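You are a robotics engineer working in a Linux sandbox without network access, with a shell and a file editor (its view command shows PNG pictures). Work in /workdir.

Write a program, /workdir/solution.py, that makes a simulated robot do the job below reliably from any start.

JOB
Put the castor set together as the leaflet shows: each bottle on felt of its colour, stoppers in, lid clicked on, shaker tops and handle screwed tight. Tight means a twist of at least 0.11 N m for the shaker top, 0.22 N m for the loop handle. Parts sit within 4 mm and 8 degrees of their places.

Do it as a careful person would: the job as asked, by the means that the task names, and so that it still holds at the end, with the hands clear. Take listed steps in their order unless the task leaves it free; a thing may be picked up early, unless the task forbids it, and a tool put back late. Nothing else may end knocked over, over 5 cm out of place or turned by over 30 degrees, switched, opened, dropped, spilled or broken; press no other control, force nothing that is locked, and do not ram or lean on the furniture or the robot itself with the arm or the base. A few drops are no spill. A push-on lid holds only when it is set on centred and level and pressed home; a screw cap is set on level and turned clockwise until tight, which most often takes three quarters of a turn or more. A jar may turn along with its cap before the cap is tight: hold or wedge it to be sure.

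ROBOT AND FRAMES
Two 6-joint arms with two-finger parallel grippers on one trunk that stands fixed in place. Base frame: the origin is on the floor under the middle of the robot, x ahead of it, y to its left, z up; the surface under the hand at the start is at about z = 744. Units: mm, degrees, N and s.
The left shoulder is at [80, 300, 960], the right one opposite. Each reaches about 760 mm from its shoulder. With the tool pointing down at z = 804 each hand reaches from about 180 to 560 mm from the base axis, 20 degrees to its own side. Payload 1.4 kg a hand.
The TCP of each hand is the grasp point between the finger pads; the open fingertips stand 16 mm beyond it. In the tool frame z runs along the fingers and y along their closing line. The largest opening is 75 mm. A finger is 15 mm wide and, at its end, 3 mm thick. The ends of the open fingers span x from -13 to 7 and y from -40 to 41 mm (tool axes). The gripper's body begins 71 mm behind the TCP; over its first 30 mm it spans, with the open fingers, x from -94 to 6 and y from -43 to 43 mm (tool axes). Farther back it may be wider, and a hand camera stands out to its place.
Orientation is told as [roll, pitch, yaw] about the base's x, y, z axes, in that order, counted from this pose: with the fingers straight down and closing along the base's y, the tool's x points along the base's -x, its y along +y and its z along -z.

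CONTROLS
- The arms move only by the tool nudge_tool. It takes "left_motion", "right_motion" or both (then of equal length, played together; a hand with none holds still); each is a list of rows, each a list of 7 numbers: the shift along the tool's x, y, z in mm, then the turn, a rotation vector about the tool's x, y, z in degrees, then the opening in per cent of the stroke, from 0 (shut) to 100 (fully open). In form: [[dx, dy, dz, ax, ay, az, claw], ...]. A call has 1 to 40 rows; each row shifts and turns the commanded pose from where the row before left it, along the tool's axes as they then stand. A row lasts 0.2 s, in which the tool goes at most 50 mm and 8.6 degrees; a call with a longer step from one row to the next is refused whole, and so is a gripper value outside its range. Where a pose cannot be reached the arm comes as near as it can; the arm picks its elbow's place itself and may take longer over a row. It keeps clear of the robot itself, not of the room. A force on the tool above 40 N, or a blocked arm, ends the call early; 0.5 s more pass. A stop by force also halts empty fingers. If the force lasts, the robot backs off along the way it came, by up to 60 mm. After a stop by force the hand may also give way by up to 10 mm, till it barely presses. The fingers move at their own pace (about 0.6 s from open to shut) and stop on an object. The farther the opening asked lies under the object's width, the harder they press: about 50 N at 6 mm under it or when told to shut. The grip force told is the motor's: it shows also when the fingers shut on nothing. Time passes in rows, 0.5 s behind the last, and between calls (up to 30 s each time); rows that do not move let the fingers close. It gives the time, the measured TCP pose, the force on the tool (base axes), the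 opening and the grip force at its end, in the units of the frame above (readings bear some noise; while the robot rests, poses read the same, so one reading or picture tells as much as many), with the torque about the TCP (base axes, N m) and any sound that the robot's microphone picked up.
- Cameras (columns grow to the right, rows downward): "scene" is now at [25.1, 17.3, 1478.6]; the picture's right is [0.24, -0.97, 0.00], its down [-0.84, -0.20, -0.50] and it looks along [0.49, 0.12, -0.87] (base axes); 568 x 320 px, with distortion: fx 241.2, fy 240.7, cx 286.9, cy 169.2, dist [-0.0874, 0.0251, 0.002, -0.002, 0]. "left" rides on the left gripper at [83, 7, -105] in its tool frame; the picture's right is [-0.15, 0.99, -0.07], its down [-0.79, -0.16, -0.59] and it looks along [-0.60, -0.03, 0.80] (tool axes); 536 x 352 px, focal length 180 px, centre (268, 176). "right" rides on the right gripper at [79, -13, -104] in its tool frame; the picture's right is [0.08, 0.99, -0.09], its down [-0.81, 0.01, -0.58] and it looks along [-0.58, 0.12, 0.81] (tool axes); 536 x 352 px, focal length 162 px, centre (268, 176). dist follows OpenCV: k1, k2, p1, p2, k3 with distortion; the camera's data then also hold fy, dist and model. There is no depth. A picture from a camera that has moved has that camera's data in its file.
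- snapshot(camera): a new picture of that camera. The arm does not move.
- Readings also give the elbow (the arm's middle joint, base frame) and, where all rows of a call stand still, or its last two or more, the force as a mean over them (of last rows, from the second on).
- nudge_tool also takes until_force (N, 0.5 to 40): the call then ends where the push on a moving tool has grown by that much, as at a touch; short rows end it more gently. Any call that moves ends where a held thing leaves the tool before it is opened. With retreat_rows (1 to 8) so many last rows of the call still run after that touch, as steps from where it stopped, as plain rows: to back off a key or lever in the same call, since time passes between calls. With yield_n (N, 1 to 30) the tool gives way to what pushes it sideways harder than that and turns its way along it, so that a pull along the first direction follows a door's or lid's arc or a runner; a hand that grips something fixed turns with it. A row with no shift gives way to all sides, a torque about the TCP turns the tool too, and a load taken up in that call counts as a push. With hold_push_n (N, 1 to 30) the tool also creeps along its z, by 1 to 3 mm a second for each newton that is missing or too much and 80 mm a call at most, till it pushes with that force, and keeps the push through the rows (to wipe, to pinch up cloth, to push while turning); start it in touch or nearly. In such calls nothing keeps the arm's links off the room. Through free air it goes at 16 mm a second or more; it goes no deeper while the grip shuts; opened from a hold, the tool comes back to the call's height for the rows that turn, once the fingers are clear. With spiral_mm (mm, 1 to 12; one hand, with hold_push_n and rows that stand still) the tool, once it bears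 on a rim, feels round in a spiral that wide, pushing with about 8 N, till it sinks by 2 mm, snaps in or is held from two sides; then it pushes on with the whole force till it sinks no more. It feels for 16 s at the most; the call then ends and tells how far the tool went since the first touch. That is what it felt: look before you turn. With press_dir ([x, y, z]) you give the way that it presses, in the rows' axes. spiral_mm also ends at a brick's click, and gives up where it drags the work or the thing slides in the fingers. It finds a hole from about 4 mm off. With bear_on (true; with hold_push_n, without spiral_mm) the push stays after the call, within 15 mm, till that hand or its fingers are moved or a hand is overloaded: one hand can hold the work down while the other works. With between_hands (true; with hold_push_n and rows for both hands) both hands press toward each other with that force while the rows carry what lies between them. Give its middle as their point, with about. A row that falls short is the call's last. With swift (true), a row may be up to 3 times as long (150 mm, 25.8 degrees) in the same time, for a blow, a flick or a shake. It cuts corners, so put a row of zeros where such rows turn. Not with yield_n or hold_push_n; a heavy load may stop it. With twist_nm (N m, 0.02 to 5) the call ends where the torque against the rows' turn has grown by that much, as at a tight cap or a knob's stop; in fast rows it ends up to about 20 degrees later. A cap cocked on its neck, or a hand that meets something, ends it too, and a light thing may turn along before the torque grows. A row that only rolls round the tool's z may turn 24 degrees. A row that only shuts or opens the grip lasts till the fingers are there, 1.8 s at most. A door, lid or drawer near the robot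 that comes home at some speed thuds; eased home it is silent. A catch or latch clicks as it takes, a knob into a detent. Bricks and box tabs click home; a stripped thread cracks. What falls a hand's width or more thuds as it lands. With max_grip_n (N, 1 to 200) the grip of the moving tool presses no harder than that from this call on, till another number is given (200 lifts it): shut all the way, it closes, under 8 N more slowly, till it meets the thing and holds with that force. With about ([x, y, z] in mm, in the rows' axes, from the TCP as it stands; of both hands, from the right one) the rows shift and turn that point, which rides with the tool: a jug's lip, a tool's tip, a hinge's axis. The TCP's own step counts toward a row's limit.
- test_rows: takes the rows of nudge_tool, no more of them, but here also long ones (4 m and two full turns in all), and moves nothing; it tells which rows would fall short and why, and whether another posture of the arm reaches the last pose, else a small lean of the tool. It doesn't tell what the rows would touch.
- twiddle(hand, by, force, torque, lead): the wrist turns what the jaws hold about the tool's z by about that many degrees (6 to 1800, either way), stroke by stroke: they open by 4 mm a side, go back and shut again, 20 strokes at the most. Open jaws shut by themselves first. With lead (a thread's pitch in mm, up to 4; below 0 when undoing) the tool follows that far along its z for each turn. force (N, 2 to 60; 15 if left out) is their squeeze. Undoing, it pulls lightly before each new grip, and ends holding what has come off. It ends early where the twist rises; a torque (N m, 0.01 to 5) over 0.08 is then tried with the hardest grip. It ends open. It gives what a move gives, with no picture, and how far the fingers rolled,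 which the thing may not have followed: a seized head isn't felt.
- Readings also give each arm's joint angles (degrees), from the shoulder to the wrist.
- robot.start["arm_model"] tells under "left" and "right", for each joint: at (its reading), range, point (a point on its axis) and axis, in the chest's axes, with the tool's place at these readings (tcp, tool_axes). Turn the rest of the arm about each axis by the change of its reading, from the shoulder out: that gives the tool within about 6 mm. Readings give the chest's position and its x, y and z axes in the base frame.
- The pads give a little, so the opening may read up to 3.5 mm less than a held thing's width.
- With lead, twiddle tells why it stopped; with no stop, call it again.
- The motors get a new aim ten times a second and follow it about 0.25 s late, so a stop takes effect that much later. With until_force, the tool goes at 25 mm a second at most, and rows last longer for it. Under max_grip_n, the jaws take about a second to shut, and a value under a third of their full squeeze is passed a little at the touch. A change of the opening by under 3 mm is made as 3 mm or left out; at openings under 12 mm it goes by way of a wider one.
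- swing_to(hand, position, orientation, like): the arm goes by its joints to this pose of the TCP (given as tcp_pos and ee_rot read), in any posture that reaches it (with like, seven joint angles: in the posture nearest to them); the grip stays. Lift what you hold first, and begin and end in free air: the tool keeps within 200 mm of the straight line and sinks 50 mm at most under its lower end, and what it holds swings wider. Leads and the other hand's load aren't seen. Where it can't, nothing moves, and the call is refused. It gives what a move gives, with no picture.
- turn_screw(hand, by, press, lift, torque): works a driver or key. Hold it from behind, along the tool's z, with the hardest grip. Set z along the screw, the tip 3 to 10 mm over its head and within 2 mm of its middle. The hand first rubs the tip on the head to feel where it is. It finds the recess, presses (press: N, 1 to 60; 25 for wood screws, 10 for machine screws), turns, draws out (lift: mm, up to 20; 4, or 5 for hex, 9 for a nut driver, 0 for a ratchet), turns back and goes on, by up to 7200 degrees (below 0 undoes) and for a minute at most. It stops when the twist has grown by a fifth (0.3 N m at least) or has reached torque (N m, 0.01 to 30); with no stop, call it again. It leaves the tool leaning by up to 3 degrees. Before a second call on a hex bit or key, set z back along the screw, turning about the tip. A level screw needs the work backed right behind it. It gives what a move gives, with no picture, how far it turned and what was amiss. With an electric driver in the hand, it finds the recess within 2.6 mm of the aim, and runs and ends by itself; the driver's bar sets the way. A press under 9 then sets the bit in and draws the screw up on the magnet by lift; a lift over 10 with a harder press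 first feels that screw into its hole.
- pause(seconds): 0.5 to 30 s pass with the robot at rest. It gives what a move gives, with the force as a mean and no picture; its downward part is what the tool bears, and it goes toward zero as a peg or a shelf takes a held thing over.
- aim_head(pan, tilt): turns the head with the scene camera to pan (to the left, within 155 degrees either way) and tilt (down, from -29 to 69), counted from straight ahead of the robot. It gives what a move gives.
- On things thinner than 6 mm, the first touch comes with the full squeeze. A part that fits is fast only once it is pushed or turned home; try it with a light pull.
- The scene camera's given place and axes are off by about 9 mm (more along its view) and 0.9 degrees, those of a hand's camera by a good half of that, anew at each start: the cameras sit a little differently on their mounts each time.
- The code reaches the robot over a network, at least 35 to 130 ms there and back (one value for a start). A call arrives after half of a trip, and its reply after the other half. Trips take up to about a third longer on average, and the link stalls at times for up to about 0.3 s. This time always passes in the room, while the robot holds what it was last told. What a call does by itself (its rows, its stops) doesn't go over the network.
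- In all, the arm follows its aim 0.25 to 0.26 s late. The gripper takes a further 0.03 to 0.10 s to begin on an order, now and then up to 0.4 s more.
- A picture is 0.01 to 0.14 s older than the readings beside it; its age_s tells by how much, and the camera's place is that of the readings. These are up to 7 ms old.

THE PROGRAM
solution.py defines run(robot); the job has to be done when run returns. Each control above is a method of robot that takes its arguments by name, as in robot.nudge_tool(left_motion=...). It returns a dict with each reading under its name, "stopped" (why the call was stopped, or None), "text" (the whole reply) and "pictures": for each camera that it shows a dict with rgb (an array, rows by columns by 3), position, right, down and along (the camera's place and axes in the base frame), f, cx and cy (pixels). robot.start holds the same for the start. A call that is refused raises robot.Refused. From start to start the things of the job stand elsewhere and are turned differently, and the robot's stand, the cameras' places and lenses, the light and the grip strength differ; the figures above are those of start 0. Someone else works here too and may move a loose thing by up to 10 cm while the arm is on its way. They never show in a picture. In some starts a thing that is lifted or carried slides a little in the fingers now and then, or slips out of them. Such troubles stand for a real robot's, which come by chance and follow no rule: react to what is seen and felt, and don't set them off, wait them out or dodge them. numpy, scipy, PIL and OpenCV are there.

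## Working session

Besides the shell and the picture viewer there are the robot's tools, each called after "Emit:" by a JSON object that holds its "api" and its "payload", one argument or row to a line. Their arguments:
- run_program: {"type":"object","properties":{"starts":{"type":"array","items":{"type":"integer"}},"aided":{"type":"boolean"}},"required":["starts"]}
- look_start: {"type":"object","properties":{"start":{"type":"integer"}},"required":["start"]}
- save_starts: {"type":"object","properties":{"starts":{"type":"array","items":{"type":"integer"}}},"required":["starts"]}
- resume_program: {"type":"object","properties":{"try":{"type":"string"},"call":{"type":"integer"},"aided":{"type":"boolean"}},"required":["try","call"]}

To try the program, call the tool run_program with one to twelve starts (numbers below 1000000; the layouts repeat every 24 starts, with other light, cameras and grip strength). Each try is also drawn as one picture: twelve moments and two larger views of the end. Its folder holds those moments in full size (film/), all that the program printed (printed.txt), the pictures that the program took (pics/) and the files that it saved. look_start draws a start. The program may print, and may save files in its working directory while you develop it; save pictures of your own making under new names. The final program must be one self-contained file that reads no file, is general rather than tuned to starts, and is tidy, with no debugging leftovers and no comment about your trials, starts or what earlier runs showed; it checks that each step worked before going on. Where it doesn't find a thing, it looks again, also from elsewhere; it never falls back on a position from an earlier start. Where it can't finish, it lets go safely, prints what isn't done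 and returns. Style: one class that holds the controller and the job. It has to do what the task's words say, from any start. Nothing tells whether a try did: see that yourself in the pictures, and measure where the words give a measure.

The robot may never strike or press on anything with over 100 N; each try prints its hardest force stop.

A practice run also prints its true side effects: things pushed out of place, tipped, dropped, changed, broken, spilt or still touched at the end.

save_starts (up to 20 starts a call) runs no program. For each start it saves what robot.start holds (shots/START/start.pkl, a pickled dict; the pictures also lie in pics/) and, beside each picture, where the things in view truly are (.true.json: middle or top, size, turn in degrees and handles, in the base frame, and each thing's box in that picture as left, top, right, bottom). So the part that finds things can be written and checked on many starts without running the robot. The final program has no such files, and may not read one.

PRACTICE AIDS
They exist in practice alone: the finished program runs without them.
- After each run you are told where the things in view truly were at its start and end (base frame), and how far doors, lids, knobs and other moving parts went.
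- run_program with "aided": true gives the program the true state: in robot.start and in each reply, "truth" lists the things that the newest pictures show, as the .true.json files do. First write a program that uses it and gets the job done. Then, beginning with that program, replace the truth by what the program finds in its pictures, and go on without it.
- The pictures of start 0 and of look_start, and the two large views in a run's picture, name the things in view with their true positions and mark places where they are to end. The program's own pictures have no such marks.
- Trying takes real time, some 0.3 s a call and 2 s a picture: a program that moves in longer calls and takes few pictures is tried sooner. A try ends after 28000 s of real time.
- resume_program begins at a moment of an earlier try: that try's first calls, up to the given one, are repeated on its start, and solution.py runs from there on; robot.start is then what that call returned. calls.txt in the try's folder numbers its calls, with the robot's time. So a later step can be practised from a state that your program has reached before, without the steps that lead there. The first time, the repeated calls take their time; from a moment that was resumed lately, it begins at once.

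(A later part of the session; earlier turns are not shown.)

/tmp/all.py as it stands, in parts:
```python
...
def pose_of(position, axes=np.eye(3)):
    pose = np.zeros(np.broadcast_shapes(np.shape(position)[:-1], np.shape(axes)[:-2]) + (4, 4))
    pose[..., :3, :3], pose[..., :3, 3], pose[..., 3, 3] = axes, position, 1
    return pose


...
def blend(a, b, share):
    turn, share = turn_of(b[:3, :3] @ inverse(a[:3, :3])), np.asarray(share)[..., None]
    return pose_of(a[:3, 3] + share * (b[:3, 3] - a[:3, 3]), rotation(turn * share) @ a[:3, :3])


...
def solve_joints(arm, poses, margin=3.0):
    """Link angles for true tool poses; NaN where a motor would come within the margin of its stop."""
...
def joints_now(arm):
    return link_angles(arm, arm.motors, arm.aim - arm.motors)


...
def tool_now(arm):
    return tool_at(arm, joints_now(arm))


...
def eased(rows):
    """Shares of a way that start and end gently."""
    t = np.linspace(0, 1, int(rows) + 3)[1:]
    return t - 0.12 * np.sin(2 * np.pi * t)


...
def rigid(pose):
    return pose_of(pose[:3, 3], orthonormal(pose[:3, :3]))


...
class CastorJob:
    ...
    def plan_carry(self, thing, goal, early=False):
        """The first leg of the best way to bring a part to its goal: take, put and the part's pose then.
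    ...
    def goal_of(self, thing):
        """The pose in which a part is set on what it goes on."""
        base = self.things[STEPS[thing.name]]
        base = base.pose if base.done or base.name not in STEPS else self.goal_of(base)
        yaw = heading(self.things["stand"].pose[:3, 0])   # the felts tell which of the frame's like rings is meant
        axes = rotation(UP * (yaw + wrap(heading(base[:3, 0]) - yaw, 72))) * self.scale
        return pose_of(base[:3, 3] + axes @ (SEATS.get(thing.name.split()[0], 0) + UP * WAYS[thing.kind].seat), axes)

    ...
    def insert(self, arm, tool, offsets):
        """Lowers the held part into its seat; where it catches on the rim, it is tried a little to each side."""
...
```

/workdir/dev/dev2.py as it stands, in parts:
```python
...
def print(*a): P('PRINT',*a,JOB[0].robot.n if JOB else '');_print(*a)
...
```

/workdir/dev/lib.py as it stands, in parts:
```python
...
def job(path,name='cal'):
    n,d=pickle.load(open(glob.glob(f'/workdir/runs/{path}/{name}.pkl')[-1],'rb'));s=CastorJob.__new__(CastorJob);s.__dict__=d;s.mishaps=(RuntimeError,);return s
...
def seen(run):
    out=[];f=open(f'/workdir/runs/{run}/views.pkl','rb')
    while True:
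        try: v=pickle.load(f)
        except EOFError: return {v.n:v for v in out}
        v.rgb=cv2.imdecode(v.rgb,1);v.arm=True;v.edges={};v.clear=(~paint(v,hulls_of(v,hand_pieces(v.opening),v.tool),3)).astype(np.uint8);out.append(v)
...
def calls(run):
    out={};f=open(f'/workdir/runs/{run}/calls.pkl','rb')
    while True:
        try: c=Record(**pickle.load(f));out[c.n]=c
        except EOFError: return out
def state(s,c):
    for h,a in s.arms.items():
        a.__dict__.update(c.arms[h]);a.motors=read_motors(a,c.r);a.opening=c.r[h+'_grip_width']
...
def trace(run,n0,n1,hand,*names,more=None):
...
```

View /workdir/runs/041_start51/film.png

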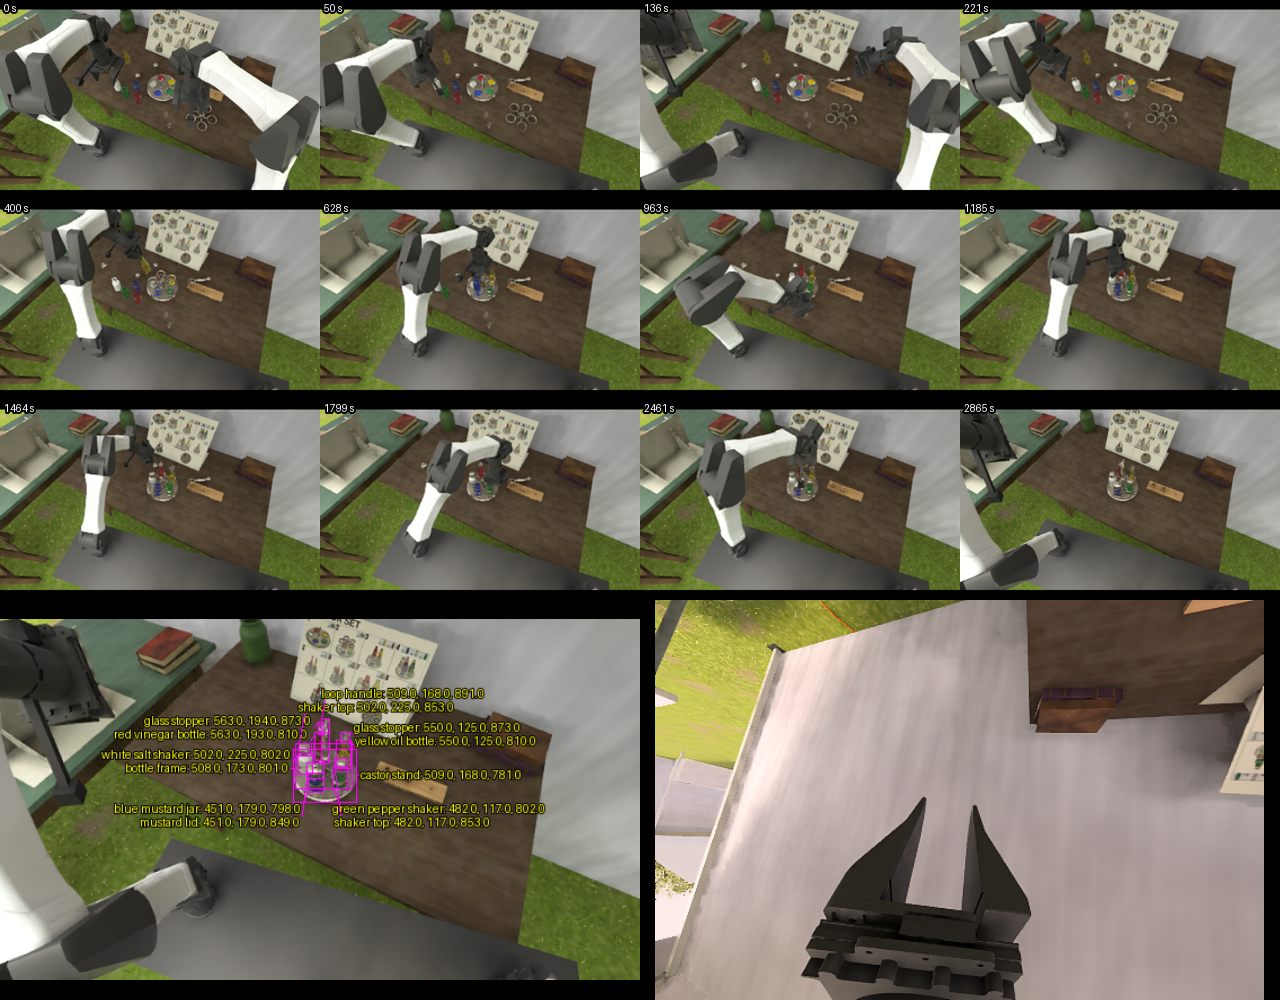

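```bash
cd /workdir; sed -n '/c926/,/c973/p' runs/041_start51/log.txt | cut -c1-200; echo; grep -B8 -A4 'does not get' runs/041_start56/log.txt | cut -c1-200; cd dev; cat > /tmp/t.py <<'E'
import sys;sys.path.insert(0,'/workdir/dev')
from lib import *
C=calls('041_start51')
for n in range(950,958): print(n,C[n].k,C[n].st)
trace('041_start56',692,707,'left','top')
trace('041_start56',692,707,'right','top')
E
OPENBLAS_NUM_THREADS=1 python3 /tmp/t.py
```

```text
# HANDLE c926 t 1967
STAGE handle [ 352.8 -512.2] right -1 -2 13.5 cost 22.0 49.9
  fit 933 handle 3 [-0.1  0.3 -0.3  0.7 -0.4  0.4] 34 e-t [ 2.3 -4.1  4.4] t90 y-156
!! 939 stopped in row 8 (right hand): the held thing left the tool; the commanded pose is now the measured one
PRINT Trying again: the handle has slipped out of the fingers. 941
# HANDLE c941 t 2024
FOUND handle e-t [-0.1 -5.4 -1. ] t91 y-146 951
STAGE handle [ 352.8 -512.2] right 33 50 11.1 cost 46.5 19.5
  fit 957 handle 3 [-0.2 -0.1  0.   0.  -0.1  0.1] 51 e-t [ 1.1 -5.6 -1.8] t91 y-146
PRINT Trying again: a pose is out of reach. 957
# HANDLE c957 t 2089
FOUND handle e-t [-0.5 -5.3 -0.8] t91 y-146 967
STAGE handle [ 352.8 -512.2] right 33 50 11.1 cost 47.9 19.5
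  fit 973 handle 3 [-0.1 -0.  -0.   0.   0.1 -0.3] 50 e-t [ 0.4 -5.5 -1.7] t91 y-146
PRINT Trying again: a pose is out of reach. 973
# HANDLE c973 t 2147

  stroke 585 r 30 105 o30 8 11 12 11 9 rel 93 e-t [ 0.6 -0.9 -3.3] t0 y-32
  stroke 599 r 30 105 o30 8 10 7 7 8 rel -9 e-t [ 0.6 -0.9 -3.7] t0 y-136
  stroke 615 r 30 105 o30 9 11 10 8 6 rel -112 e-t [ 0.6 -0.9 -3.2] t0 y119
  stroke 631 r 30 105 o30 9 9 8 11 7 rel 146 e-t [ 0.6 -0.9 -3.7] t0 y15
  stroke 648 r 30 112 o30 8 10 11 8 9 rel 35 e-t [-0.4 -0.9 -3.2] t0 y-99
  stroke 666 r 30 112 o30 6 12 8 9 11 rel -75 e-t [ 0.6 -0.9 -3.7] t1 y147
  stroke 680 r 30 112 o30 10 10 8 10 7 rel 175 e-t [ 1.6  0.1 -3.3] t0 y34
  stroke 694 r 30 112 o30 9 12 9 7 4 rel 65 e-t [ 1.6 -0.9 -2.8] t1 y-77
PRINT Trying again: the hand does not get to the top 1. 704
# TOP 1 c707 t 1514
TRUTH off shaker top 445 [534. -35. 843.] 0 call 709
FOUND top 1 e-t [ 2.6  0.2 -3.3] t0 y-78 717
  stroke 728 r 30 112 o30 15 11 12 8 8 rel -44 e-t [ 1.6  0.1 -3.5] t1 y171
950 nudge_tool ['search', 'views_about', 'visit', 'travel', 'follow', 'drive']
951 snapshot ['search', 'views_about', 'visit', 'look']
952 nudge_tool ['carry', 'take', 'inspect', 'visit', 'travel', 'follow', 'drive']
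953 snapshot ['carry', 'take', 'inspect', 'visit', 'look']
954 nudge_tool ['carry', 'take', 'inspect', 'visit', 'travel', 'follow', 'drive']
955 snapshot ['carry', 'take', 'inspect', 'visit', 'look']
956 nudge_tool ['carry', 'take', 'inspect', 'travel', 'follow', 'drive']
957 snapshot ['carry', 'take', 'inspect', 'look']
692 stroke 232.7 432.0 1167.8 F 2 -1 3 o42 | 412 393 749 t0 
693 stroke 232.7 432.0 1167.8 F 2 -0 4 o42 | 412 393 749 t0 
694 stroke 232.7 432.0 1167.8 F 2 -2 4 o42 | 412 393 749 t0 
695 bear 232.7 432.0 1167.8 F 2 -1 4 o42 | 412 393 749 t0 
696 set_cla 232.7 432.0 1167.8 F 3 -0 2 o42 | 412 393 749 t0 
697 glide 232.7 432.0 1167.8 F 3 -1 4 o42 | 412 393 749 t0 
698 travel 232.7 432.0 1167.8 F 2 -1 2 o42 | 412 393 749 t0 
699 glide 232.7 432.0 1167.8 F 2 -1 2 o42 | 412 393 749 t0 
700 glide 232.7 432.0 1167.8 F 3 0 3 o42 | 412 393 749 t0 
701 settle 232.7 432.0 1167.8 F 3 -2 3 o42 | 412 393 749 t0 
702 settle 232.7 432.0 1167.8 F 2 -1 3 o42 | 412 393 749 t0 
703 settle 232.7 432.0 1167.8 F 2 -0 4 o42 | 412 393 749 t0 
704 settle 232.7 432.0 1167.8 F 3 -2 3 o42 | 412 393 749 t0 
705 bear 232.7 432.0 1167.8 F 2 -0 2 o42 | 412 393 749 t0 
706 set_cla 232.7 432.0 1167.8 F 3 -1 3 o42 | 412 393 749 t0 
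707 glide 232.7 432.0 1167.8 F 2 -1 3 o42 | 412 393 749 t0 
692 stroke 534.8 -36.4 834.9 F -5 -4 16 o30 | 535 -35 844 t0 
693 stroke 534.6 -35.4 834.9 F -4 -3 16 o30 | 534 -34 843 t0 
694 stroke 533.9 -34.5 835.7 F -4 -5 16 o30 | 534 -34 843 t1 
695 bear 533.8 -33.6 834.3 F -2 -1 1 o30 | 535 -34 843 t1 
696 set_cla 534.1 -34.0 833.9 F 4 3 0 o42 | 534 -35 843 t0 
697 glide 514.3 -22.9 872.2 F 0 -0 -2 o42 | 534 -35 843 t0 
698 travel 533.4 -57.1 874.9 F -8 -3 -1 o46 | 534 -35 843 t0 
699 glide 535.7 -44.6 857.7 F 1 -0 2 o46 | 534 -35 843 t0 
700 glide 534.4 -36.1 836.1 F -1 -1 1 o46 | 534 -35 843 t0 
701 settle 532.7 -36.8 826.0 F -9 -5 0 o46 | 534 -35 843 t0 
702 settle 532.3 -36.6 828.2 F -7 -3 0 o46 | 534 -35 843 t0 
703 settle 537.5 -35.3 838.3 F 2 0 1 o46 | 534 -35 843 t0 
704 settle 537.5 -34.9 841.5 F 1 -0 2 o46 | 534 -35 843 t0 
705 bear 538.2 -34.8 842.1 F -7 -3 -3 o46 | 534 -35 843 t0 
706 set_cla 539.4 -35.1 843.1 F -1 -1 -0 o59 | 534 -35 843 t0 
707 glide 536.9 -58.5 881.6 F 0 1 -3 o59 | 534 -35 843 t0 
```

```bash
cd /workdir; cat src/b_arm.py
```

```text
# ---------------------------------------------------------------- arm model

JOINTS = [0, 1, 3, 4, 5, 6]
STRAIGHT_AHEAD = vec(0, 0, 90, 0, 90, 0)
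FULL_OPENING = 75.0
STIFFNESS = np.radians(vec(80, 80, 80, 10, 10, 10))     # N m per degree of lag
FRICTION = vec(0.42, 0.5, 0.6, 1.1, 1.0, 0.85)         # lag of a sliding joint ...
FRICTION_PER_NM = vec(0.1, 0.125, 0.1, 0.4, 0.5, 0.5)   # ... and how it grows with the load
HOLDING_LEAD = 0.55                                     # share of it that keeps a resting joint's play taken up
PRESSING_LEAD = vec(0.55, 1, 0.8, 0.4, 0.55, 0.55)      # shares that make the stiff joints give way first
AIM_NOISE = vec(0.55, 0.55, 0.55, 0.1, 0.1, 0.1)        # scatter of the tool's aim from call to call
RUN_UP = vec(0.5, 0.7, 1.0, 1.0, 0.7, 0.7)              # the least step that surely makes a joint slide
PITCH_JOINTS = vec(0, 1, 1, 1, 0, 0) > 0
SWING = vec(1, 1, 0.9, 0.8, 0.7, 0.6)                   # how much a degree of each joint counts in a way's length
PARKED = vec(-35, -25, 85, 75, 90, 0)
DETOURS = np.c_[[40, 90, 150, 40, 90, 150, 200, 120], [0, 0, 0, 25, 50, 60, 90, 150], np.zeros(8)]   # up, in, aside
TABLE_LEEWAY = 5.0                                      # the table's height is better known than other obstacles
# Calibration vector: joint zeros, flex per N m and backlash, then the camera's and the base's offsets.
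JOINT_ERRORS, CAM_SHIFT, CAM_TURN, BASE_SHIFT, BASE_TURN = (
    slice(0, 18), slice(18, 21), slice(21, 24), slice(24, 27), slice(27, 30))
CAL_PRIOR = np.r_[np.zeros(6), 0.07, 0.05, 0.05, 0.3, 0.3, 0.3, 0.13, 0.12, 0.12, 0.11, 0.1, 0.06, np.zeros(12)]
CAL_SIGMA = np.r_[0.01, 1, 1, 3, 2, 2, 0.03, 0.03, 0.03, 0.12, 0.12, 0.12, np.full(6, 0.05),
                  3.5, 3.5, 3.5, 0.35, 0.35, 0.35, 20, 20, 20, 2, 2, 2]
SLACK_SIGMA = 0.04                                      # what the calibration leaves open of a joint's angle


def read_pose(reading, hand):
    axes = Rotation.from_euler("xyz", reading[hand + "_ee_rot"], degrees=True).as_matrix()
    return pose_of(reading[hand + "_tcp_pos"], axes @ TOOL_DOWN)


def make_arm(start, hand):
    model, chest = start["arm_model"][hand], np.array(start["chest position"])
    angles = np.array(model["at"])[JOINTS]
    arm = Record(
        hand=hand, reference=angles, limits=np.array(model["range"], float)[JOINTS],
        axes=unit(np.array(model["axis"])[JOINTS]), points=np.array(model["point"])[JOINTS] + chest,
        tool=pose_of(np.array(model["tcp"]) + chest, orthonormal(np.array(model["tool_axes"]).T)),
        mount=inverse(read_pose(start, hand)) @ told_pose(start["pictures"][hand]), cal=CAL_PRIOR.copy(),
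        motors=angles.copy(), aim=angles.copy(), way=np.ones(6),
        lags=np.r_[FRICTION, np.zeros(7)], lag_doubt=np.diag(np.r_[np.full(12, 0.2 ** 2), 0]),
        opening=start[hand + "_grip_width"], claw=FULL_OPENING, held=None, grip=None)
    arm.command = arm.tool
    arm.tool, arm.points, arm.axes = chain(arm, STRAIGHT_AHEAD)
    arm.reference = STRAIGHT_AHEAD
    arm.limits[0, 1] = 80                                 # the arm stays clear of the head's mast
    arm.limits[2, 0] = 24                                 # the elbow stays bent
    return arm


def chain(arm, q):
    """Tool pose, and a point and the direction of each joint axis."""
    turns = rotation((q - arm.reference)[..., None] * arm.axes)
    r, t, points, axes = np.broadcast_to(np.eye(3), q.shape[:-1] + (3, 3)), np.zeros(3), [], []
    for j in range(6):
        points.append(r @ arm.points[j] + t)
        axes.append(r @ arm.axes[j])
        r = r @ turns[..., j, :, :]
        t = points[j] - r @ arm.points[j]
    return pose_of(t, r) @ arm.tool, np.stack(points, -2), np.stack(axes, -2)


def jacobian(points, axes, at):
    """Shift (mm) and turn (degrees) at a point for one degree of each joint."""
    return np.vstack([np.radians(skew(axes) @ (at - points)[..., None])[..., 0].T, axes.T])


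def solve_joints(arm, poses, margin=3.0):
    """Link angles for true tool poses; NaN where a motor would come within the margin of its stop."""
    motion = inverse(arm_base(arm)) @ poses @ inverse(arm.tool)
    centre = vec(*arm.points[4, :2], arm.points[5, 2])
    wrist = apply(motion, centre) - arm.points[0]
    axes = rotation(-heading(wrist)[..., None] * UP) @ motion[..., :3, :3]
    pitch = np.arctan2(-axes[..., 2, 0], axes[..., 0, 0])
    yaw, roll = np.arcsin(np.clip(axes[..., 1, 0], -1, 1)), np.arctan2(-axes[..., 1, 2], axes[..., 1, 1])
    # In the arm's upright plane, as complex numbers: outwards and down.
    shoulder, upper, fore, last = np.diff(np.vstack([arm.points[:4], centre]) @ [1, 0, -1j])
    span = length(wrist[..., :2]) - 1j * wrist[..., 2] - shoulder - last * np.exp(1j * pitch)
    cosine = (abs(span) ** 2 - abs(upper) ** 2 - abs(fore) ** 2) / (2 * abs(upper * fore))
    elbow = np.arccos(np.clip(cosine, -1, 1)) - np.angle(fore / upper)
    lean = np.angle(span) - np.angle(upper + fore * np.exp(1j * elbow))
    q = np.stack([np.radians(heading(wrist)), lean, elbow, pitch - lean - elbow, yaw, roll], -1)
    q = STRAIGHT_AHEAD + wrap(np.degrees(q)) * np.sign(arm.axes.sum(1))
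    room = np.minimum(q - arm.cal[:6] - arm.limits[:, 0], arm.limits[:, 1] - q + arm.cal[:6])
    return np.where(room.min(-1, keepdims=True) > margin, q, np.nan)


def read_motors(arm, reading):
    """Motor angles, refined by the tool position, which is told more finely."""
    q = np.array(reading[arm.hand + "_joint angles"])[JOINTS]
    now, points, axes = chain(arm, q)
    told = read_pose(reading, arm.hand)
    weights = vec(0.4, 0.4, 0.4, 1, 1, 1)
    error = np.r_[told[:3, 3] - now[:3, 3], turn_of(told[:3, :3] @ now[:3, :3].T)] * weights
    jac = jacobian(points, axes, now[:3, 3]) * weights[:, None]
    return q + np.linalg.solve(jac.T @ jac + np.eye(6), jac.T @ error)


def holding_torque(arm, q):
    """Torque (N m) with which each motor carries the arm's weight."""
    tool, p, axes = chain(arm, q)
    links = [(1.3, (p[1] + p[2]) / 2), (1.0, (p[2] + p[3]) / 2), (0.47, 0.3 * p[3] + 0.7 * p[4]),
             (0.4, p[5]), (0.7, apply(tool, [-35, 0, -95]))]
    torque = np.zeros(6)
    for j, (mass, centre) in enumerate(links, 2):
        lever = centre - p[:j]
        torque[:j] += 9.81e-3 * mass * (axes[:j, 0] * lever[:, 1] - axes[:j, 1] * lever[:, 0])
    return torque


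def joint_error_basis(arm, motors, lag):
    """Maps the joint part of the calibration vector to link angle minus motor angle."""
    torque = holding_torque(arm, motors) + STIFFNESS * lag
    return np.hstack([np.eye(6), -np.diag(torque), -np.diag(np.tanh(torque / 0.08))])


def link_angles(arm, motors, lag):
    return motors + joint_error_basis(arm, motors, lag) @ arm.cal[JOINT_ERRORS]


def camera_mount(arm):
    return pose_of(arm.mount[:3, 3] + arm.cal[CAM_SHIFT], rotation(arm.cal[CAM_TURN]) @ arm.mount[:3, :3])


def arm_base(arm):
    """Takes the arm model's frame to the frame of the table."""
    return shifted(turned(np.eye(4), arm.cal[BASE_TURN], arm.points[0]), arm.cal[BASE_SHIFT])


def joints_now(arm):
    return link_angles(arm, arm.motors, arm.aim - arm.motors)


def tool_at(arm, q):
    return arm_base(arm) @ chain(arm, q)[0]


def tool_now(arm):
    return tool_at(arm, joints_now(arm))


def tool_jacobian(arm, q, local=(0, 0, 0)):
    tool, points, axes = chain(arm, q)
    turn = arm_base(arm)[:3, :3]
    return block_diag(turn, turn) @ jacobian(points, axes, apply(tool, local))


def friction(arm, q):
    return arm.lags[:6] + FRICTION_PER_NM * np.abs(holding_torque(arm, q))


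def push_lag(arm, q, force, local=(0, 0, 0)):
    """The lag with which the motors exert a force at a point of the tool."""
    return tool_jacobian(arm, q, local)[:3].T @ np.degrees(force) / 1000 / STIFFNESS


def weight_lag(arm, q):
    return push_lag(arm, q, UP, apply(arm.grip, UP * arm.held.shape.height / 2)) if arm.held else np.zeros(6)


def resting_lag(arm, q):
    return arm.lags[6:12] + arm.lags[12] * weight_lag(arm, q)


def expect_weight(arm, weight):
    arm.lag_doubt[12], arm.lag_doubt[:, 12] = 0, 0
    arm.lags[12], arm.lag_doubt[12, 12] = weight, (0.4 * weight) ** 2


def learn_lags(arm, slid):
    """Kalman update of friction, bias and held weight from the joints that have just slid freely."""
    q = joints_now(arm)
    spread = np.linalg.pinv(tool_jacobian(arm, q)) * AIM_NOISE
    noise = (spread @ spread.T + 0.06 ** 2 * np.eye(6))[slid][:, slid]
    model = np.c_[np.diag(arm.way), np.eye(6), weight_lag(arm, q)][slid]
    surprise = (arm.aim - arm.motors - arm.way * friction(arm, q) - resting_lag(arm, q))[slid]
    weight = inverse(model @ arm.lag_doubt @ model.T + noise)
    if surprise @ weight @ surprise < 80:
        gain = arm.lag_doubt @ model.T @ weight
        arm.lags += gain @ surprise
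        arm.lag_doubt -= gain @ model @ arm.lag_doubt
    arm.lag_doubt[6:12, 6:12] += 0.02 ** 2 * np.eye(6)


def aim_for(arm, q, lead):
    """The motors' aim that holds the links at q while leading them by so many degrees."""
    lag = lead + resting_lag(arm, q)
    return 2 * q - link_angles(arm, q, lag) + lag


def eased(rows):
    """Shares of a way that start and end gently."""
    t = np.linspace(0, 1, int(rows) + 3)[1:]
    return t - 0.12 * np.sin(2 * np.pi * t)


def run_up(jac):
    """A small step of all joints that lowers the tool a little and hardly moves it sideways."""
    steps = box(*[(1, -1)] * 6) * RUN_UP
    steps = steps[steps[:, 0] > 0]
    shifts = [(steps * group) @ jac[:3].T for group in (PITCH_JOINTS, ~PITCH_JOINTS)]
    return steps[sum(length(shift[:, :2]) + 3 * np.maximum(shift[:, 2], 0) for shift in shifts).argmin()]


def finger_thickness(z):
    return np.interp(z, [-57, 16], [24, 3])


def finger_back(z):
    return np.interp(z, [-56, -49, -32, 16], [-93, -68, -42, -8])


def hand_pieces(opening):
    """Convex pieces of the fingers and the gripper's body, in the tool's frame."""
    fingers = [np.array([(x, side * (opening / 2 + y), z) for z in levels
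                         for x in (7, finger_back(z)) for y in (0, finger_thickness(z))])
               for side in (1, -1) for levels in ((16, -32), (-32, -57, -72))]
    return fingers + [np.array(list(itertools.product((7, -94), (-50, 50), (-68, -130))), float)]


def gripper_balls(opening):
    """Balls (x, y, z, radius) in the tool's frame that cover the gripper."""
    balls = [(x, y, -86, 24) for x in (-75, -45, -12) for y in (-34, 0, 34)] + [(-44, 0, -115, 34), (-44, 0, -165, 45)]
    for z in (14.5, 9, 3, -4, -13, -24, -37, -52, -63):
        r = finger_thickness(z) / 2
        for x in np.linspace(7 - r, finger_back(z) + r, int((7 - finger_back(z)) / (r + 4)) + 1):
            balls += [(x, side * (opening / 2 + r), z, r) for side in (1, -1)]
    return np.array(balls)


def arm_balls(arm, path, opening, cargo=()):
    """Centres (for each set of link angles) and radii of the balls that cover forearm, hand, camera and cargo."""
    tool, points, _ = chain(arm, path)
    camera = apply(camera_mount(arm), [0, 0, -12])
    bracket = np.c_[np.linspace([0, 0, -122], camera, 5), [10, 10, 10, 10, 21]]
    balls = np.vstack([gripper_balls(opening), bracket, *cargo])
    centres = balls[:, :3] @ np.swapaxes(tool[:, :3, :3], 1, 2) + tool[:, None, :3, 3]
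    links = np.array([[0, 0, 1], [0, 1, 0], [0.3, 0.7, 0], [0.6, 0.4, 0], [1, 0, 0]]) @ points[:, 2:5]
    return apply(arm_base(arm), np.concatenate([centres, links], 1)), np.r_[balls[:, 3], np.full(5, 52)]


def cargo_of(arm):
    if arm.held is None:
        return ()
    shape = arm.held.shape
    points = apply(arm.grip, thinned(shape.skin, max(shape.height, 2 * shape.radius) / 9))
    return np.c_[points, np.full(len(points), 2)]
```

```bash
cd /workdir; cat src/c_cam.py src/e_fit.py
```

```text
# ---------------------------------------------------------------- cameras and calibration

def told_pose(picture):
    return pose_of(picture["position"], orthonormal(np.c_[picture["right"], picture["down"], picture["along"]]))


def make_view(picture, arm):
    """A picture of a hand's camera together with all that fixes the camera's pose."""
    view = Record(rgb=np.ascontiguousarray(picture["rgb"], np.uint8), f=picture["f"],
                  centre=vec(picture["cx"], picture["cy"]), arm=arm, motors=arm.motors.copy(),
                  basis=joint_error_basis(arm, arm.motors, arm.aim - arm.motors), slack=np.zeros(6), edges={})
    place_view(view)
    view.clear = np.uint8(~paint(view, hulls_of(view, hand_pieces(arm.opening), view.tool), 3))
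    return view


def place_view(view):
    """Sets the view's pose; returns its derivatives by the arm's calibration and by its own slack."""
    arm = view.arm
    tool, points, axes = chain(arm, view.motors + view.basis @ arm.cal[JOINT_ERRORS] + view.slack)
    base = arm_base(arm)
    view.tool = base @ tool
    view.pose = view.tool @ camera_mount(arm)
    points = apply(base, points)
    jac = jacobian(points, axes @ base[:3, :3].T, view.pose[:3, 3])
    return np.hstack([jac @ view.basis, block_diag(view.tool[:3, :3], view.tool[:3, :3]), np.eye(6, 3),
                      jacobian(points[[0, 0, 0]], np.eye(3), view.pose[:3, 3])]), jac


def project(view, points):
    local = (points - view.pose[:3, 3]) @ view.pose[:3, :3]
    depth = local[..., 2:]
    return np.where(depth > 5, local[..., :2] / np.maximum(depth, 5) * view.f + view.centre, -1e4)


def rays(view, pixels):
    xy = (np.asarray(pixels, float) - view.centre) / view.f
    return unit(np.concatenate([xy, np.ones_like(xy[..., :1])], -1) @ view.pose[:3, :3].T)


def at_height(view, pixels, z):
    d = rays(view, pixels)
    return view.pose[:3, 3] + d * (z - view.pose[2, 3]) / np.minimum(d[..., 2:], -1e-3)


def sight(tool, spots):
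    """Roughly how well a hand's camera shows spots; its fingers hide one side of the picture."""
    x, y, z = (apply(inverse(tool), spots) - [80, 0, -105]).T
    distance = np.sqrt(x * x + y * y + z * z)
    return ((x < 0.1 * z) & (x > -0.8 * z) & (abs(y) < 0.7 * distance)) * np.minimum(280 / distance, 1) ** 2


def find_features(view):
    grey = cv2.cvtColor(view.rgb, cv2.COLOR_RGB2GRAY)
    sift = cv2.SIFT_create(1500, 3, 0.01, enable_precise_upscale=True)
    keys, codes = sift.detectAndCompute(grey, cv2.erode(view.clear, np.ones((7, 7))))
    keep = [i for i, key in enumerate(keys) if key.size < 10]
    if not keep:
        return np.zeros((0, 2)), np.zeros((0, 128), np.float32)
    return np.array([keys[i].pt for i in keep]), np.sqrt(codes[keep] / codes[keep].sum(1, keepdims=True))


def match_features(view_a, view_b, features_a, features_b, calibrated):
    """Index pairs of features that show the same point."""
    (pixels_a, codes_a), (pixels_b, codes_b) = features_a, features_b
    none = np.zeros((0, 2), int)
    if min(len(codes_a), len(codes_b)) < 20:
        return none
    rays_a, rays_b = rays(view_a, pixels_a).astype(np.float32), rays(view_b, pixels_b).astype(np.float32)
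    base = unit(view_b.pose[:3, 3] - view_a.pose[:3, 3]).astype(np.float32)
    alike = codes_a @ codes_b.T
    a, b = np.arange(len(alike)), alike.argmax(1)
    best = alike[a, b]
    keep = alike.max(0)[b] == best
    alike[a, b] = 0
    keep &= 1 - best < (0.8 if calibrated else 0.62) * (1 - alike.max(1))
    off_plane = np.abs((np.cross(base, rays_a) * rays_b[b]).sum(1))
    keep &= off_plane < (0.006 if calibrated else 0.2)
    keep &= (rays_a - rays_b[b]) @ base > (0 if calibrated else -0.1)
    a, b = a[keep], b[keep]
    if len(a) >= 12 and not calibrated:
        _, good = cv2.findEssentialMat((pixels_a[a] - view_a.centre) / view_a.f,
                                       (pixels_b[b] - view_b.centre) / view_b.f,
                                       np.eye(3), cv2.USAC_FAST, 0.99, 0.006)
        if good is None:
            return none
        a, b = a[good.ravel() > 0], b[good.ravel() > 0]
    return np.c_[a, b] if len(a) >= (6 if calibrated else 12) else none


def link_tracks(views, features, calibrated):
    """Sightings of common points, as arrays of view number, point number and image coordinates."""
    first = np.cumsum([0] + [len(pixels) for pixels, _ in features])
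    pairs = np.vstack([match_features(views[i], views[j], features[i], features[j], calibrated) + first[[i, j]]
                       for i, j in itertools.combinations(range(len(views)), 2)])
    graph = sparse.coo_matrix((np.ones(len(pairs)), pairs.T), shape=(first[-1], first[-1]))
    track = connected_components(graph, directed=False)[1]
    seen_by = np.repeat(np.arange(len(views)), np.diff(first))
    xy = np.vstack([(pixels - view.centre) / view.f for view, (pixels, _) in zip(views, features)])
    count = np.bincount(track)[track]
    distinct = np.bincount(np.unique(np.c_[track, seen_by], axis=0)[:, 0])[track]
    keep = (count >= 2) & (distinct >= 0.9 * count)
    return seen_by[keep], np.unique(track[keep], return_inverse=True)[1], xy[keep]


def sum_by(index, values, size):
    total = np.zeros((size,) + values.shape[1:])
    np.add.at(total, index, values)
    return total


def adjust_bundle(arms, views, tracks, tolerances):
    """Fits the arms' calibration to the tracks.  Returns the points that several views agree on."""
    seen_by, point, xy = tracks
    first = np.unique(point, return_index=True)[1]
    n, m, size = len(views), len(first), len(CAL_PRIOR)
    anchors = np.array([view.pose for view in views])[seen_by[first]]
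    anchor = anchors[point]
    places = np.c_[xy[first], np.full(m, 2.0)]            # direction and inverse depth (1/m) from the anchor
    focal = np.array([view.f for view in views])[seen_by]
    prior_weight = np.r_[np.tile(CAL_SIGMA, len(arms)), np.full(6 * n, SLACK_SIGMA)] ** -2.0
    for round_, tolerance in enumerate([20.0] * 4 + list(tolerances)):
        by_unknowns = np.zeros((6 * n, len(prior_weight)))
        for i, view in enumerate(views):
            by_cal, by_slack = place_view(view)
            rows = by_unknowns[6 * i:6 * i + 6]
            rows[:, len(arms) * size + 6 * i:][:, :6] = by_slack
            rows[:, HANDS.index(view.arm.hand) * size:][:, :size] = by_cal
        pose = np.array([view.pose for view in views])[seen_by]
        back = np.swapaxes(pose[:, :3, :3], 1, 2)
        spread = np.concatenate([anchor[:, :3, :2], (anchor[:, :3, 3:] - pose[:, :3, 3:]) / 1000], 2)
        ray = np.einsum("nij,nj->ni", spread, places[point]) + anchor[:, :3, 2]
        local = np.einsum("nij,nj->ni", back, ray)
        depth = np.maximum(local[:, 2], 0.1)
        image = local[:, :2] / depth[:, None]
        residual = (image - xy) * focal[:, None]
        miss = length(residual)
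        weight = (local[:, 2] > 0.1) / np.hypot(tolerance, miss)
        lens = np.concatenate([np.broadcast_to(np.eye(2), (len(xy), 2, 2)), -image[..., None]], 2)
        by_ray = lens @ back * (focal / depth * weight)[:, None, None]
        by_place = by_ray @ spread
        by_pose = np.concatenate([-by_ray * places[point, 2, None, None] / 1000, np.radians(by_ray @ skew(ray))], 2)
        residual = residual * weight[:, None]
        place_cov = inverse(sum_by(point, np.swapaxes(by_place, 1, 2) @ by_place, m) + 0.3 * np.eye(3))
        place_grad = sum_by(point, np.einsum("nij,ni->nj", by_place, residual), m)
        if round_ >= 4:                                   # the first rounds only triangulate
            mixed = sum_by(seen_by * m + point, np.swapaxes(by_pose, 1, 2) @ by_place, n * m).reshape(n, m, 6, 3)
            gain = (mixed @ place_cov).transpose(0, 2, 1, 3).reshape(6 * n, -1)
            mixed = mixed.transpose(0, 2, 1, 3).reshape(6 * n, -1)
            normal = block_diag(*sum_by(seen_by, np.swapaxes(by_pose, 1, 2) @ by_pose, n)) - gain @ mixed.T
            grad = sum_by(seen_by, np.einsum("nij,ni->nj", by_pose, residual), n).ravel() - gain @ place_grad.ravel()
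            for i, view in enumerate(views):              # the fingertips lie near where they are read
                tip, block = view.tool[:3, 3], slice(6 * i, 6 * i + 6)
                by_camera = np.hstack([np.eye(3), -np.radians(skew(tip - view.pose[:3, 3]))]) / 8
                normal[block, block] += by_camera.T @ by_camera
                grad[block] += by_camera.T @ (tip - chain(view.arm, view.motors)[0][:3, 3]) / 8
            off_prior = np.concatenate([arm.cal - CAL_PRIOR for arm in arms] + [view.slack for view in views])
            step = -np.linalg.solve(by_unknowns.T @ normal @ by_unknowns + np.diag(prior_weight),
                                    by_unknowns.T @ grad + prior_weight * off_prior)
            for i, arm in enumerate(arms):
                arm.cal += step[i * size:(i + 1) * size]
            for view, change in zip(views, step[len(arms) * size:].reshape(n, 6)):
                view.slack += change
            place_grad += (mixed.T @ (by_unknowns @ step)).reshape(m, 3)
        places -= np.einsum("nij,nj->ni", place_cov, place_grad)
        places[:, 2] = np.clip(places[:, 2], 0.01, 12)
    for view in views:
        place_view(view)
    world = anchors[:, :3, 3] + np.einsum("nij,nj->ni", anchors[:, :3, :3],
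                                          np.c_[places[:, :2], np.ones(m)]) * 1000 / places[:, 2:]
    sure = np.bincount(point[miss < 0.8], minlength=m) >= 3
    return world[sure]


def calibrate(arms, views, first_time):
    """Calibrates the arms from the views; returns the points that several of them show."""
    features = [find_features(view) for view in views]
    if first_time:
        adjust_bundle(arms, views, link_tracks(views, features, False), np.geomspace(8, 0.5, 16))
    return adjust_bundle(arms, views, link_tracks(views, features, True), np.geomspace(1.0, 0.3, 14))


def fit_plane(points, tolerance):
    """The upward normal of the plane that holds most of the points, and those points."""
    if len(points) < 8:
        raise RuntimeError("the table and the leaflet were not seen")
    a, b, c = points[np.random.default_rng(0).integers(len(points), size=(3, 3000))]
    normals = unit(np.cross(b - a, c - a))
    near = np.abs(normals @ points.T - (normals * a).sum(1)[:, None]) < tolerance * length(normals)[:, None]
    points = points[near[near.sum(1).argmax()]]
    normal = np.linalg.svd(points - points.mean(0), full_matrices=False)[2][2]
    return normal * np.sign(normal[2]), points


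# ---------------------------------------------------------------- fitting outlines to pictures

EDGE_UNIT = 8192.0                                        # a full edge, in the whole numbers in which edges are kept


def sample(image, pixels):
    """Bilinear look-up; zero outside the image."""
    flat = np.ascontiguousarray(pixels, np.float32).reshape(-1, 2)
    grid = np.resize(flat, (-(-len(flat) // 1024), 1024, 2))
    values = cv2.remap(image, grid, None, cv2.INTER_LINEAR).reshape((-1,) + image.shape[2:])
    return values[:len(flat)].reshape(pixels.shape[:-1] + image.shape[2:])


def edge_field(view, blur):
    """Edge direction as a doubled angle, scaled by the edge's strength against its surroundings."""
    if blur not in view.edges:
        rgb = cv2.GaussianBlur(np.sqrt(view.rgb.astype(np.float32) + 8), (0, 0), blur)
        grey = rgb.mean(2, keepdims=True)
        mixed = grey + 2.0 * (rgb - grey)
        gx, gy = cv2.Scharr(mixed, -1, 1, 0) / 32, cv2.Scharr(mixed, -1, 0, 1) / 32
        xx, xy, yy = (gx * gx).mean(2), (gx * gy).mean(2), (gy * gy).mean(2)
        strength = np.sqrt(xx + yy) + 1e-6
        around = cv2.GaussianBlur(cv2.dilate(strength, np.ones((5, 5))), (0, 0), 1.5 * blur)
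        gain = EDGE_UNIT * view.clear / (strength * (around + 0.12 / blur))
        view.edges[blur] = np.int16(np.dstack([xx - yy, 2 * xy]) * gain[..., None])
    return view.edges[blur]


def hull_of(view, points):
    """A convex piece as the view sees it, or None where it is not in front of the camera."""
    pixels = project(view, points)
    front = pixels[:, 0] > -1e4
    if front.sum() < 3:
        return None
    points, pixels = points[front], pixels[front]
    order = cv2.convexHull(pixels.astype(np.float32), returnPoints=False).ravel()
    corners = pixels[order]
    sides = np.roll(corners, -1, 0) - corners
    normals = unit(sides[:, ::-1] * [1, -1])
    return Record(points=points[order], corners=corners, sides=length(sides), normals=normals,
                  offsets=(normals * corners).sum(1), depth=length(points.mean(0) - view.pose[:3, 3]))


def hulls_of(view, pieces, pose):
    return [hull for hull in (hull_of(view, apply(pose, piece)) for piece in pieces) if hull]


def outside(hull, pixels):
    return (pixels @ hull.normals.T - hull.offsets).max(1)


def paint(view, hulls, grow=0):
    mask = np.zeros(view.rgb.shape[:2], np.uint8)
    for hull in hulls:
        cv2.fillConvexPoly(mask, np.round(hull.corners * 8).astype(np.int32), 1, cv2.LINE_8, 3)
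    return cv2.dilate(mask, np.ones((2 * grow + 1, 2 * grow + 1))) > 0


def outline(view, shape, pose, covers=()):
    """Visible points of a shape's silhouette and wires, with their normals in the picture."""
    hulls = hulls_of(view, shape.solids, pose)
    points, normals = [np.zeros((0, 3))], [np.zeros((0, 2))]
    for hull in hulls:
        run = np.r_[0, np.cumsum(hull.sides)]
        at = np.arange(0, run[-1] - 0.1, max(1.5, run[-1] / 120))
        side = np.searchsorted(run, at, "right") - 1
        share = ((at - run[side]) / hull.sides[side])[:, None]
        along = hull.points[side] * (1 - share) + np.roll(hull.points, -1, 0)[side] * share
        beyond = project(view, along) + 0.2 * hull.normals[side]
        bare = np.ones(len(along), bool)
        for other in hulls:
            bare &= outside(other, beyond) > 0
        points.append(along[bare])
        normals.append(hull.normals[side][bare])
    for wire in shape.wires:
        wire = apply(pose, wire)
        pixels = project(view, wire)
        across = unit(np.gradient(pixels.mean(1), axis=0))[:, ::-1] * [1, -1]
        for side in (1, -1)[:wire.shape[1]]:
            along = wire[np.arange(len(wire)), (side * (pixels * across[:, None]).sum(2)).argmax(1)]
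            bare = np.ones(len(along), bool)
            for hull in hulls if wire.shape[1] > 1 else ():
                bare &= (outside(hull, project(view, along)) > 0) | (length(along - view.pose[:3, 3]) < hull.depth)
            points.append(along[bare])
            normals.append(across[bare])
    points, normals = np.vstack(points), np.vstack(normals)
    if not len(points):
        return points, normals
    pixels, depth = project(view, points), length(points - view.pose[:3, 3])
    seen = sample(view.clear, pixels) > 0
    for hull in covers:
        seen &= (outside(hull, pixels) > 1) | (depth < hull.depth)
    return points[seen], normals[seen]


def agreement(view, points, normals, changes, blur):
    """How well the edges lie along an outline, summed over its points, after each of many changes of pose."""
    if not len(points):
        return np.zeros(len(changes))
    camera = (inverse(view.pose) @ changes)[:, :3].astype(np.float32)
    local = camera.reshape(-1, 4) @ np.c_[points, np.ones(len(points))].T.astype(np.float32)
    x, y, z = np.swapaxes(local.reshape(len(changes), 3, -1), 0, 1)
    gain = np.float32(view.f) / np.maximum(z, 1)
    field = cv2.remap(edge_field(view, blur), x * gain + float(view.centre[0]), y * gain + float(view.centre[1]),
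                      cv2.INTER_LINEAR)
    nx, ny = normals.T.astype(np.float32)
    return np.float32(field).reshape(len(changes), -1) @ np.c_[nx * nx - ny * ny, 2 * nx * ny].ravel() / EDGE_UNIT


def covers_in(view, things):
    return [hull for thing in things for hull in hulls_of(view, thing.shape.pieces, thing.pose)]


def support(view, shape, pose, others=()):
    """The mean edge agreement of a shape in one view, give or take 2 mm; None if too little of it is in sight."""
    points, normals = outline(view, shape, pose, covers_in(view, others))
    moves = pose_of(box(*[np.linspace(-2, 2, 7)] * 2, [0]) @ view.pose[:3, :3].T)
    return agreement(view, points, normals, moves, 0.75).max() / len(points) if len(points) > 20 else None


def fit_shape(views, shape, pose, reach, others=(), pivot=None, axes=np.eye(3), trust=0.0):
    """Moves a shape until its outline lies on the edges of all views.

    reach holds how far to search: shift along and turn about the axes, and per cent of size.
    trust is what a change by the whole reach costs.  The score is the mean edge agreement.
    """
    reach = np.r_[reach, np.zeros(7 - len(reach))].astype(float)
    pivot = pose[:3, 3] if pivot is None else pivot
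    covers = [covers_in(view, others) for view in views]
    random = np.random.default_rng(0)

    def changes(steps):
        turn = Rotation.from_rotvec(steps[:, 3:6] @ axes.T, degrees=True).as_matrix()
        change = np.tile(np.eye(4), (len(steps), 1, 1))
        change[:, :3, :3] = turn * (1 + steps[:, 6, None, None] / 100)
        change[:, :3, 3] = pivot + steps[:, :3] @ axes.T - change[:, :3, :3] @ pivot
        return change

    def scorer(step, blur, most):
        base = changes(step[None])[0]
        outlines = [outline(view, shape, base @ pose, cover) for view, cover in zip(views, covers)]
        count = sum(len(points) for points, _ in outlines)
        skip = count // most + 1

        def scores(steps):
            change = changes(steps) @ inverse(base)
            return sum(agreement(view, points[::skip], normals[::skip], change, blur)
                       for view, (points, normals) in zip(views, outlines)) * skip / max(count, 30)
        return scores, count

    def cost(steps):
        return trust * ((steps / np.maximum(reach, 1e-9)) ** 2).sum(1)

    crowd = np.vstack([np.zeros(7), random.uniform(-1, 1, (1500, 7)) * reach])
    best = crowd[:1]
    for blur, rounds in ((1.6, (40, 30, 20)), (0.75, (25, 20, 15, 12)), (0.75, (12, 10, 10, 8))):
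        scores, count = scorer(best[0], blur, 600 if blur > 1 else 2000)
        for kept in rounds:
            best = crowd[np.argsort(cost(crowd) - scores(crowd))[:kept]]
            a, b, c = best[random.integers(kept, size=(3, 300))]
            jitter = random.normal(size=(300, 7)) * reach * random.uniform(0, 0.06 * blur ** 2, (300, 1))
            crowd = np.vstack([best, np.clip(a + (b - c) * random.uniform(0, 1, (300, 1)) + jitter, -reach, reach)])
    return Record(pose=changes(best[:1])[0] @ pose, step=best[0], score=scores(best[:1])[0], count=count)
```

```bash
cd /workdir/dev; cat > /tmp/t.py <<'E'
import sys;sys.path.insert(0,'/workdir/dev')
from lib import *
C=calls('041_start51');s=job('041_start51','c957');a=s.arms['right'];state(s,C[957])
t=s.things['handle'];t.pose=t.last_pose
print(joints_now(a),a.limits.T,a.cal[:6]);print(solve_joints(a,tool_now(a),-30))
t.tries=2
tk,put,stop=s.plan_carry(t,s.goal_of(t))
print(tk.cost,tk.width,[solve_joints(a,tk.tool@pose_of([0,0,-b]),-30) for b in (45,22,0)])
print(solve_joints(a,blend(tool_now(a),tk.tool@pose_of([0,0,-22]),eased(4)),-30))
E
OPENBLAS_NUM_THREADS=1 python3 /tmp/t.py
```

```text
Traceback (most recent call last):
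  File "/tmp/t.py", line 3, in <module>
    C=calls('041_start51');s=job('041_start51','c957');a=s.arms['right'];state(s,C[957])
                                                                         ~~~~~^^^^^^^^^^
  File "/workdir/dev/lib.py", line 51, in state
    a.__dict__.update(c.arms[h]);a.motors=read_motors(a,c.r);a.opening=c.r[h+'_grip_width']
                                          ~~~~~~~~~~~^^^^^^^
  File "/tmp/all.py", line 206, in read_motors
    q = np.array(reading[arm.hand + "_joint angles"])[JOINTS]
                 ~~~~~~~^^^^^^^^^^^^^^^^^^^^^^^^^^^^
KeyError: 'left_joint angles'
```

```bash
cd /workdir/dev; sed -i 's/C\[957\]/C[956]/' /tmp/t.py; OPENBLAS_NUM_THREADS=1 python3 /tmp/t.py
```

```text
[30.6  63.25 54.83 30.03 89.45 -2.42] [[-148.  -88.   24.  -88.    2. -118.]
 [  80.  118.  175.   88.  178.  118.]] [ 0.    0.43 -0.37  2.53  4.57 -1.45]
[30.6  63.25 54.83 30.03 89.46 -2.42]
20.924540448786423 11.06398141760066 [array([ 36.59,  83.63,  13.75,  69.17, 124.01,  37.82]), array([ 35.35,  85.59,  13.75,  66.39, 123.71,  36.37]), array([ 34.18,  87.46,  13.75,  63.77, 123.41,  35.01])]
[[ 31.01  63.94  53.61  30.88  91.92  -0.3 ]
 [ 32.05  66.51  48.88  34.36  98.34   5.41]
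 [ 33.55  74.68  33.26  45.47 108.26  15.18]
 [ 34.7   84.9   13.75  60.48 117.2   26.  ]
 [ 35.2   85.39  13.75  64.62 122.05  33.41]
 [ 35.35  85.59  13.75  66.39 123.71  36.37]]
```

```bash
cd /workdir/dev; cat > /tmp/t.py <<'E'
import sys;sys.path.insert(0,'/workdir/dev')
from lib import *
C=calls('041_start51');s=job('041_start51','c957');a=s.arms['right'];state(s,C[956])
t=s.things['handle'];V=seen('041_start51')
print(V[957].poses['handle'],t.last_pose,V[973].poses['handle'],job('041_start51','c973').things['handle'].last_pose,sep='\n')
print([solve_joints(a,tool_now(a)@pose_of([0,0,b]),-30) for b in (0,22,45)])
grip=inverse(rigid(V[957].poses['handle']))@tool_now(a)@pose_of([0,0,45])
T=rigid(t.last_pose)@grip
print([solve_joints(a,T@pose_of([0,0,-b]),-30) for b in (45,22,0)])
print(solve_joints(a,blend(tool_now(a),T@pose_of([0,0,-22]),eased(4)),-30))
print([n for n in V if 940<n<1000],[(n,C[n].st[-3:]) for n in range(957,961)])
E
OPENBLAS_NUM_THREADS=1 python3 /tmp/t.py
```

```text
[[ -0.86   0.26  -0.6  679.66]
 [ -0.56   0.19   0.9  -89.9 ]
 [  0.32   1.03  -0.02 749.51]
 [  0.     0.     0.     1.  ]]
[[ -0.83   0.35  -0.59 680.42]
 [ -0.54   0.24   0.9  -90.38]
 [  0.42   0.99  -0.01 748.18]
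 [  0.     0.     0.     1.  ]]
[[ -0.87   0.25  -0.59 678.59]
 [ -0.55   0.19   0.91 -90.28]
 [  0.31   1.03  -0.03 750.04]
 [  0.     0.     0.     1.  ]]
[[ -0.83   0.35  -0.58 679.42]
 [ -0.53   0.24   0.91 -90.54]
 [  0.43   0.99  -0.01 748.24]
 [  0.     0.     0.     1.  ]]
[array([30.6 , 63.25, 54.83, 30.03, 89.46, -2.42]), array([30.62, 68.84, 48.12, 31.15, 89.47, -2.4 ]), array([30.65, 75.84, 38.51, 33.76, 89.48, -2.38])]
[array([30.5 , 77.54, 24.02, 52.29, 89.46, -1.98]), array([30.52, 84.95, 13.75, 55.15, 89.47, -1.97]), array([30.54, 87.17, 13.75, 52.93, 89.48, -1.95])]
[[30.6  64.11 53.29 31.07 89.46 -2.39]
 [30.59 66.54 48.86 34.02 89.46 -2.31]
 [30.56 71.23 40.15 39.59 89.47 -2.19]
 [30.54 78.37 26.45 47.71 89.47 -2.07]
 [30.53 84.85 13.75 54.89 89.47 -1.99]
 [30.52 84.95 13.75 55.15 89.47 -1.97]]
[943, 945, 947, 949, 951, 953, 955, 957, 959, 961, 963, 965, 967, 969, 971, 973, 975, 977, 979, 981, 983, 985, 987, 989, 999] [(957, ['take', 'inspect', 'look']), (958, ['travel', 'follow', 'drive']), (959, ['views_about', 'visit', 'look']), (960, ['travel', 'follow', 'drive'])]
```

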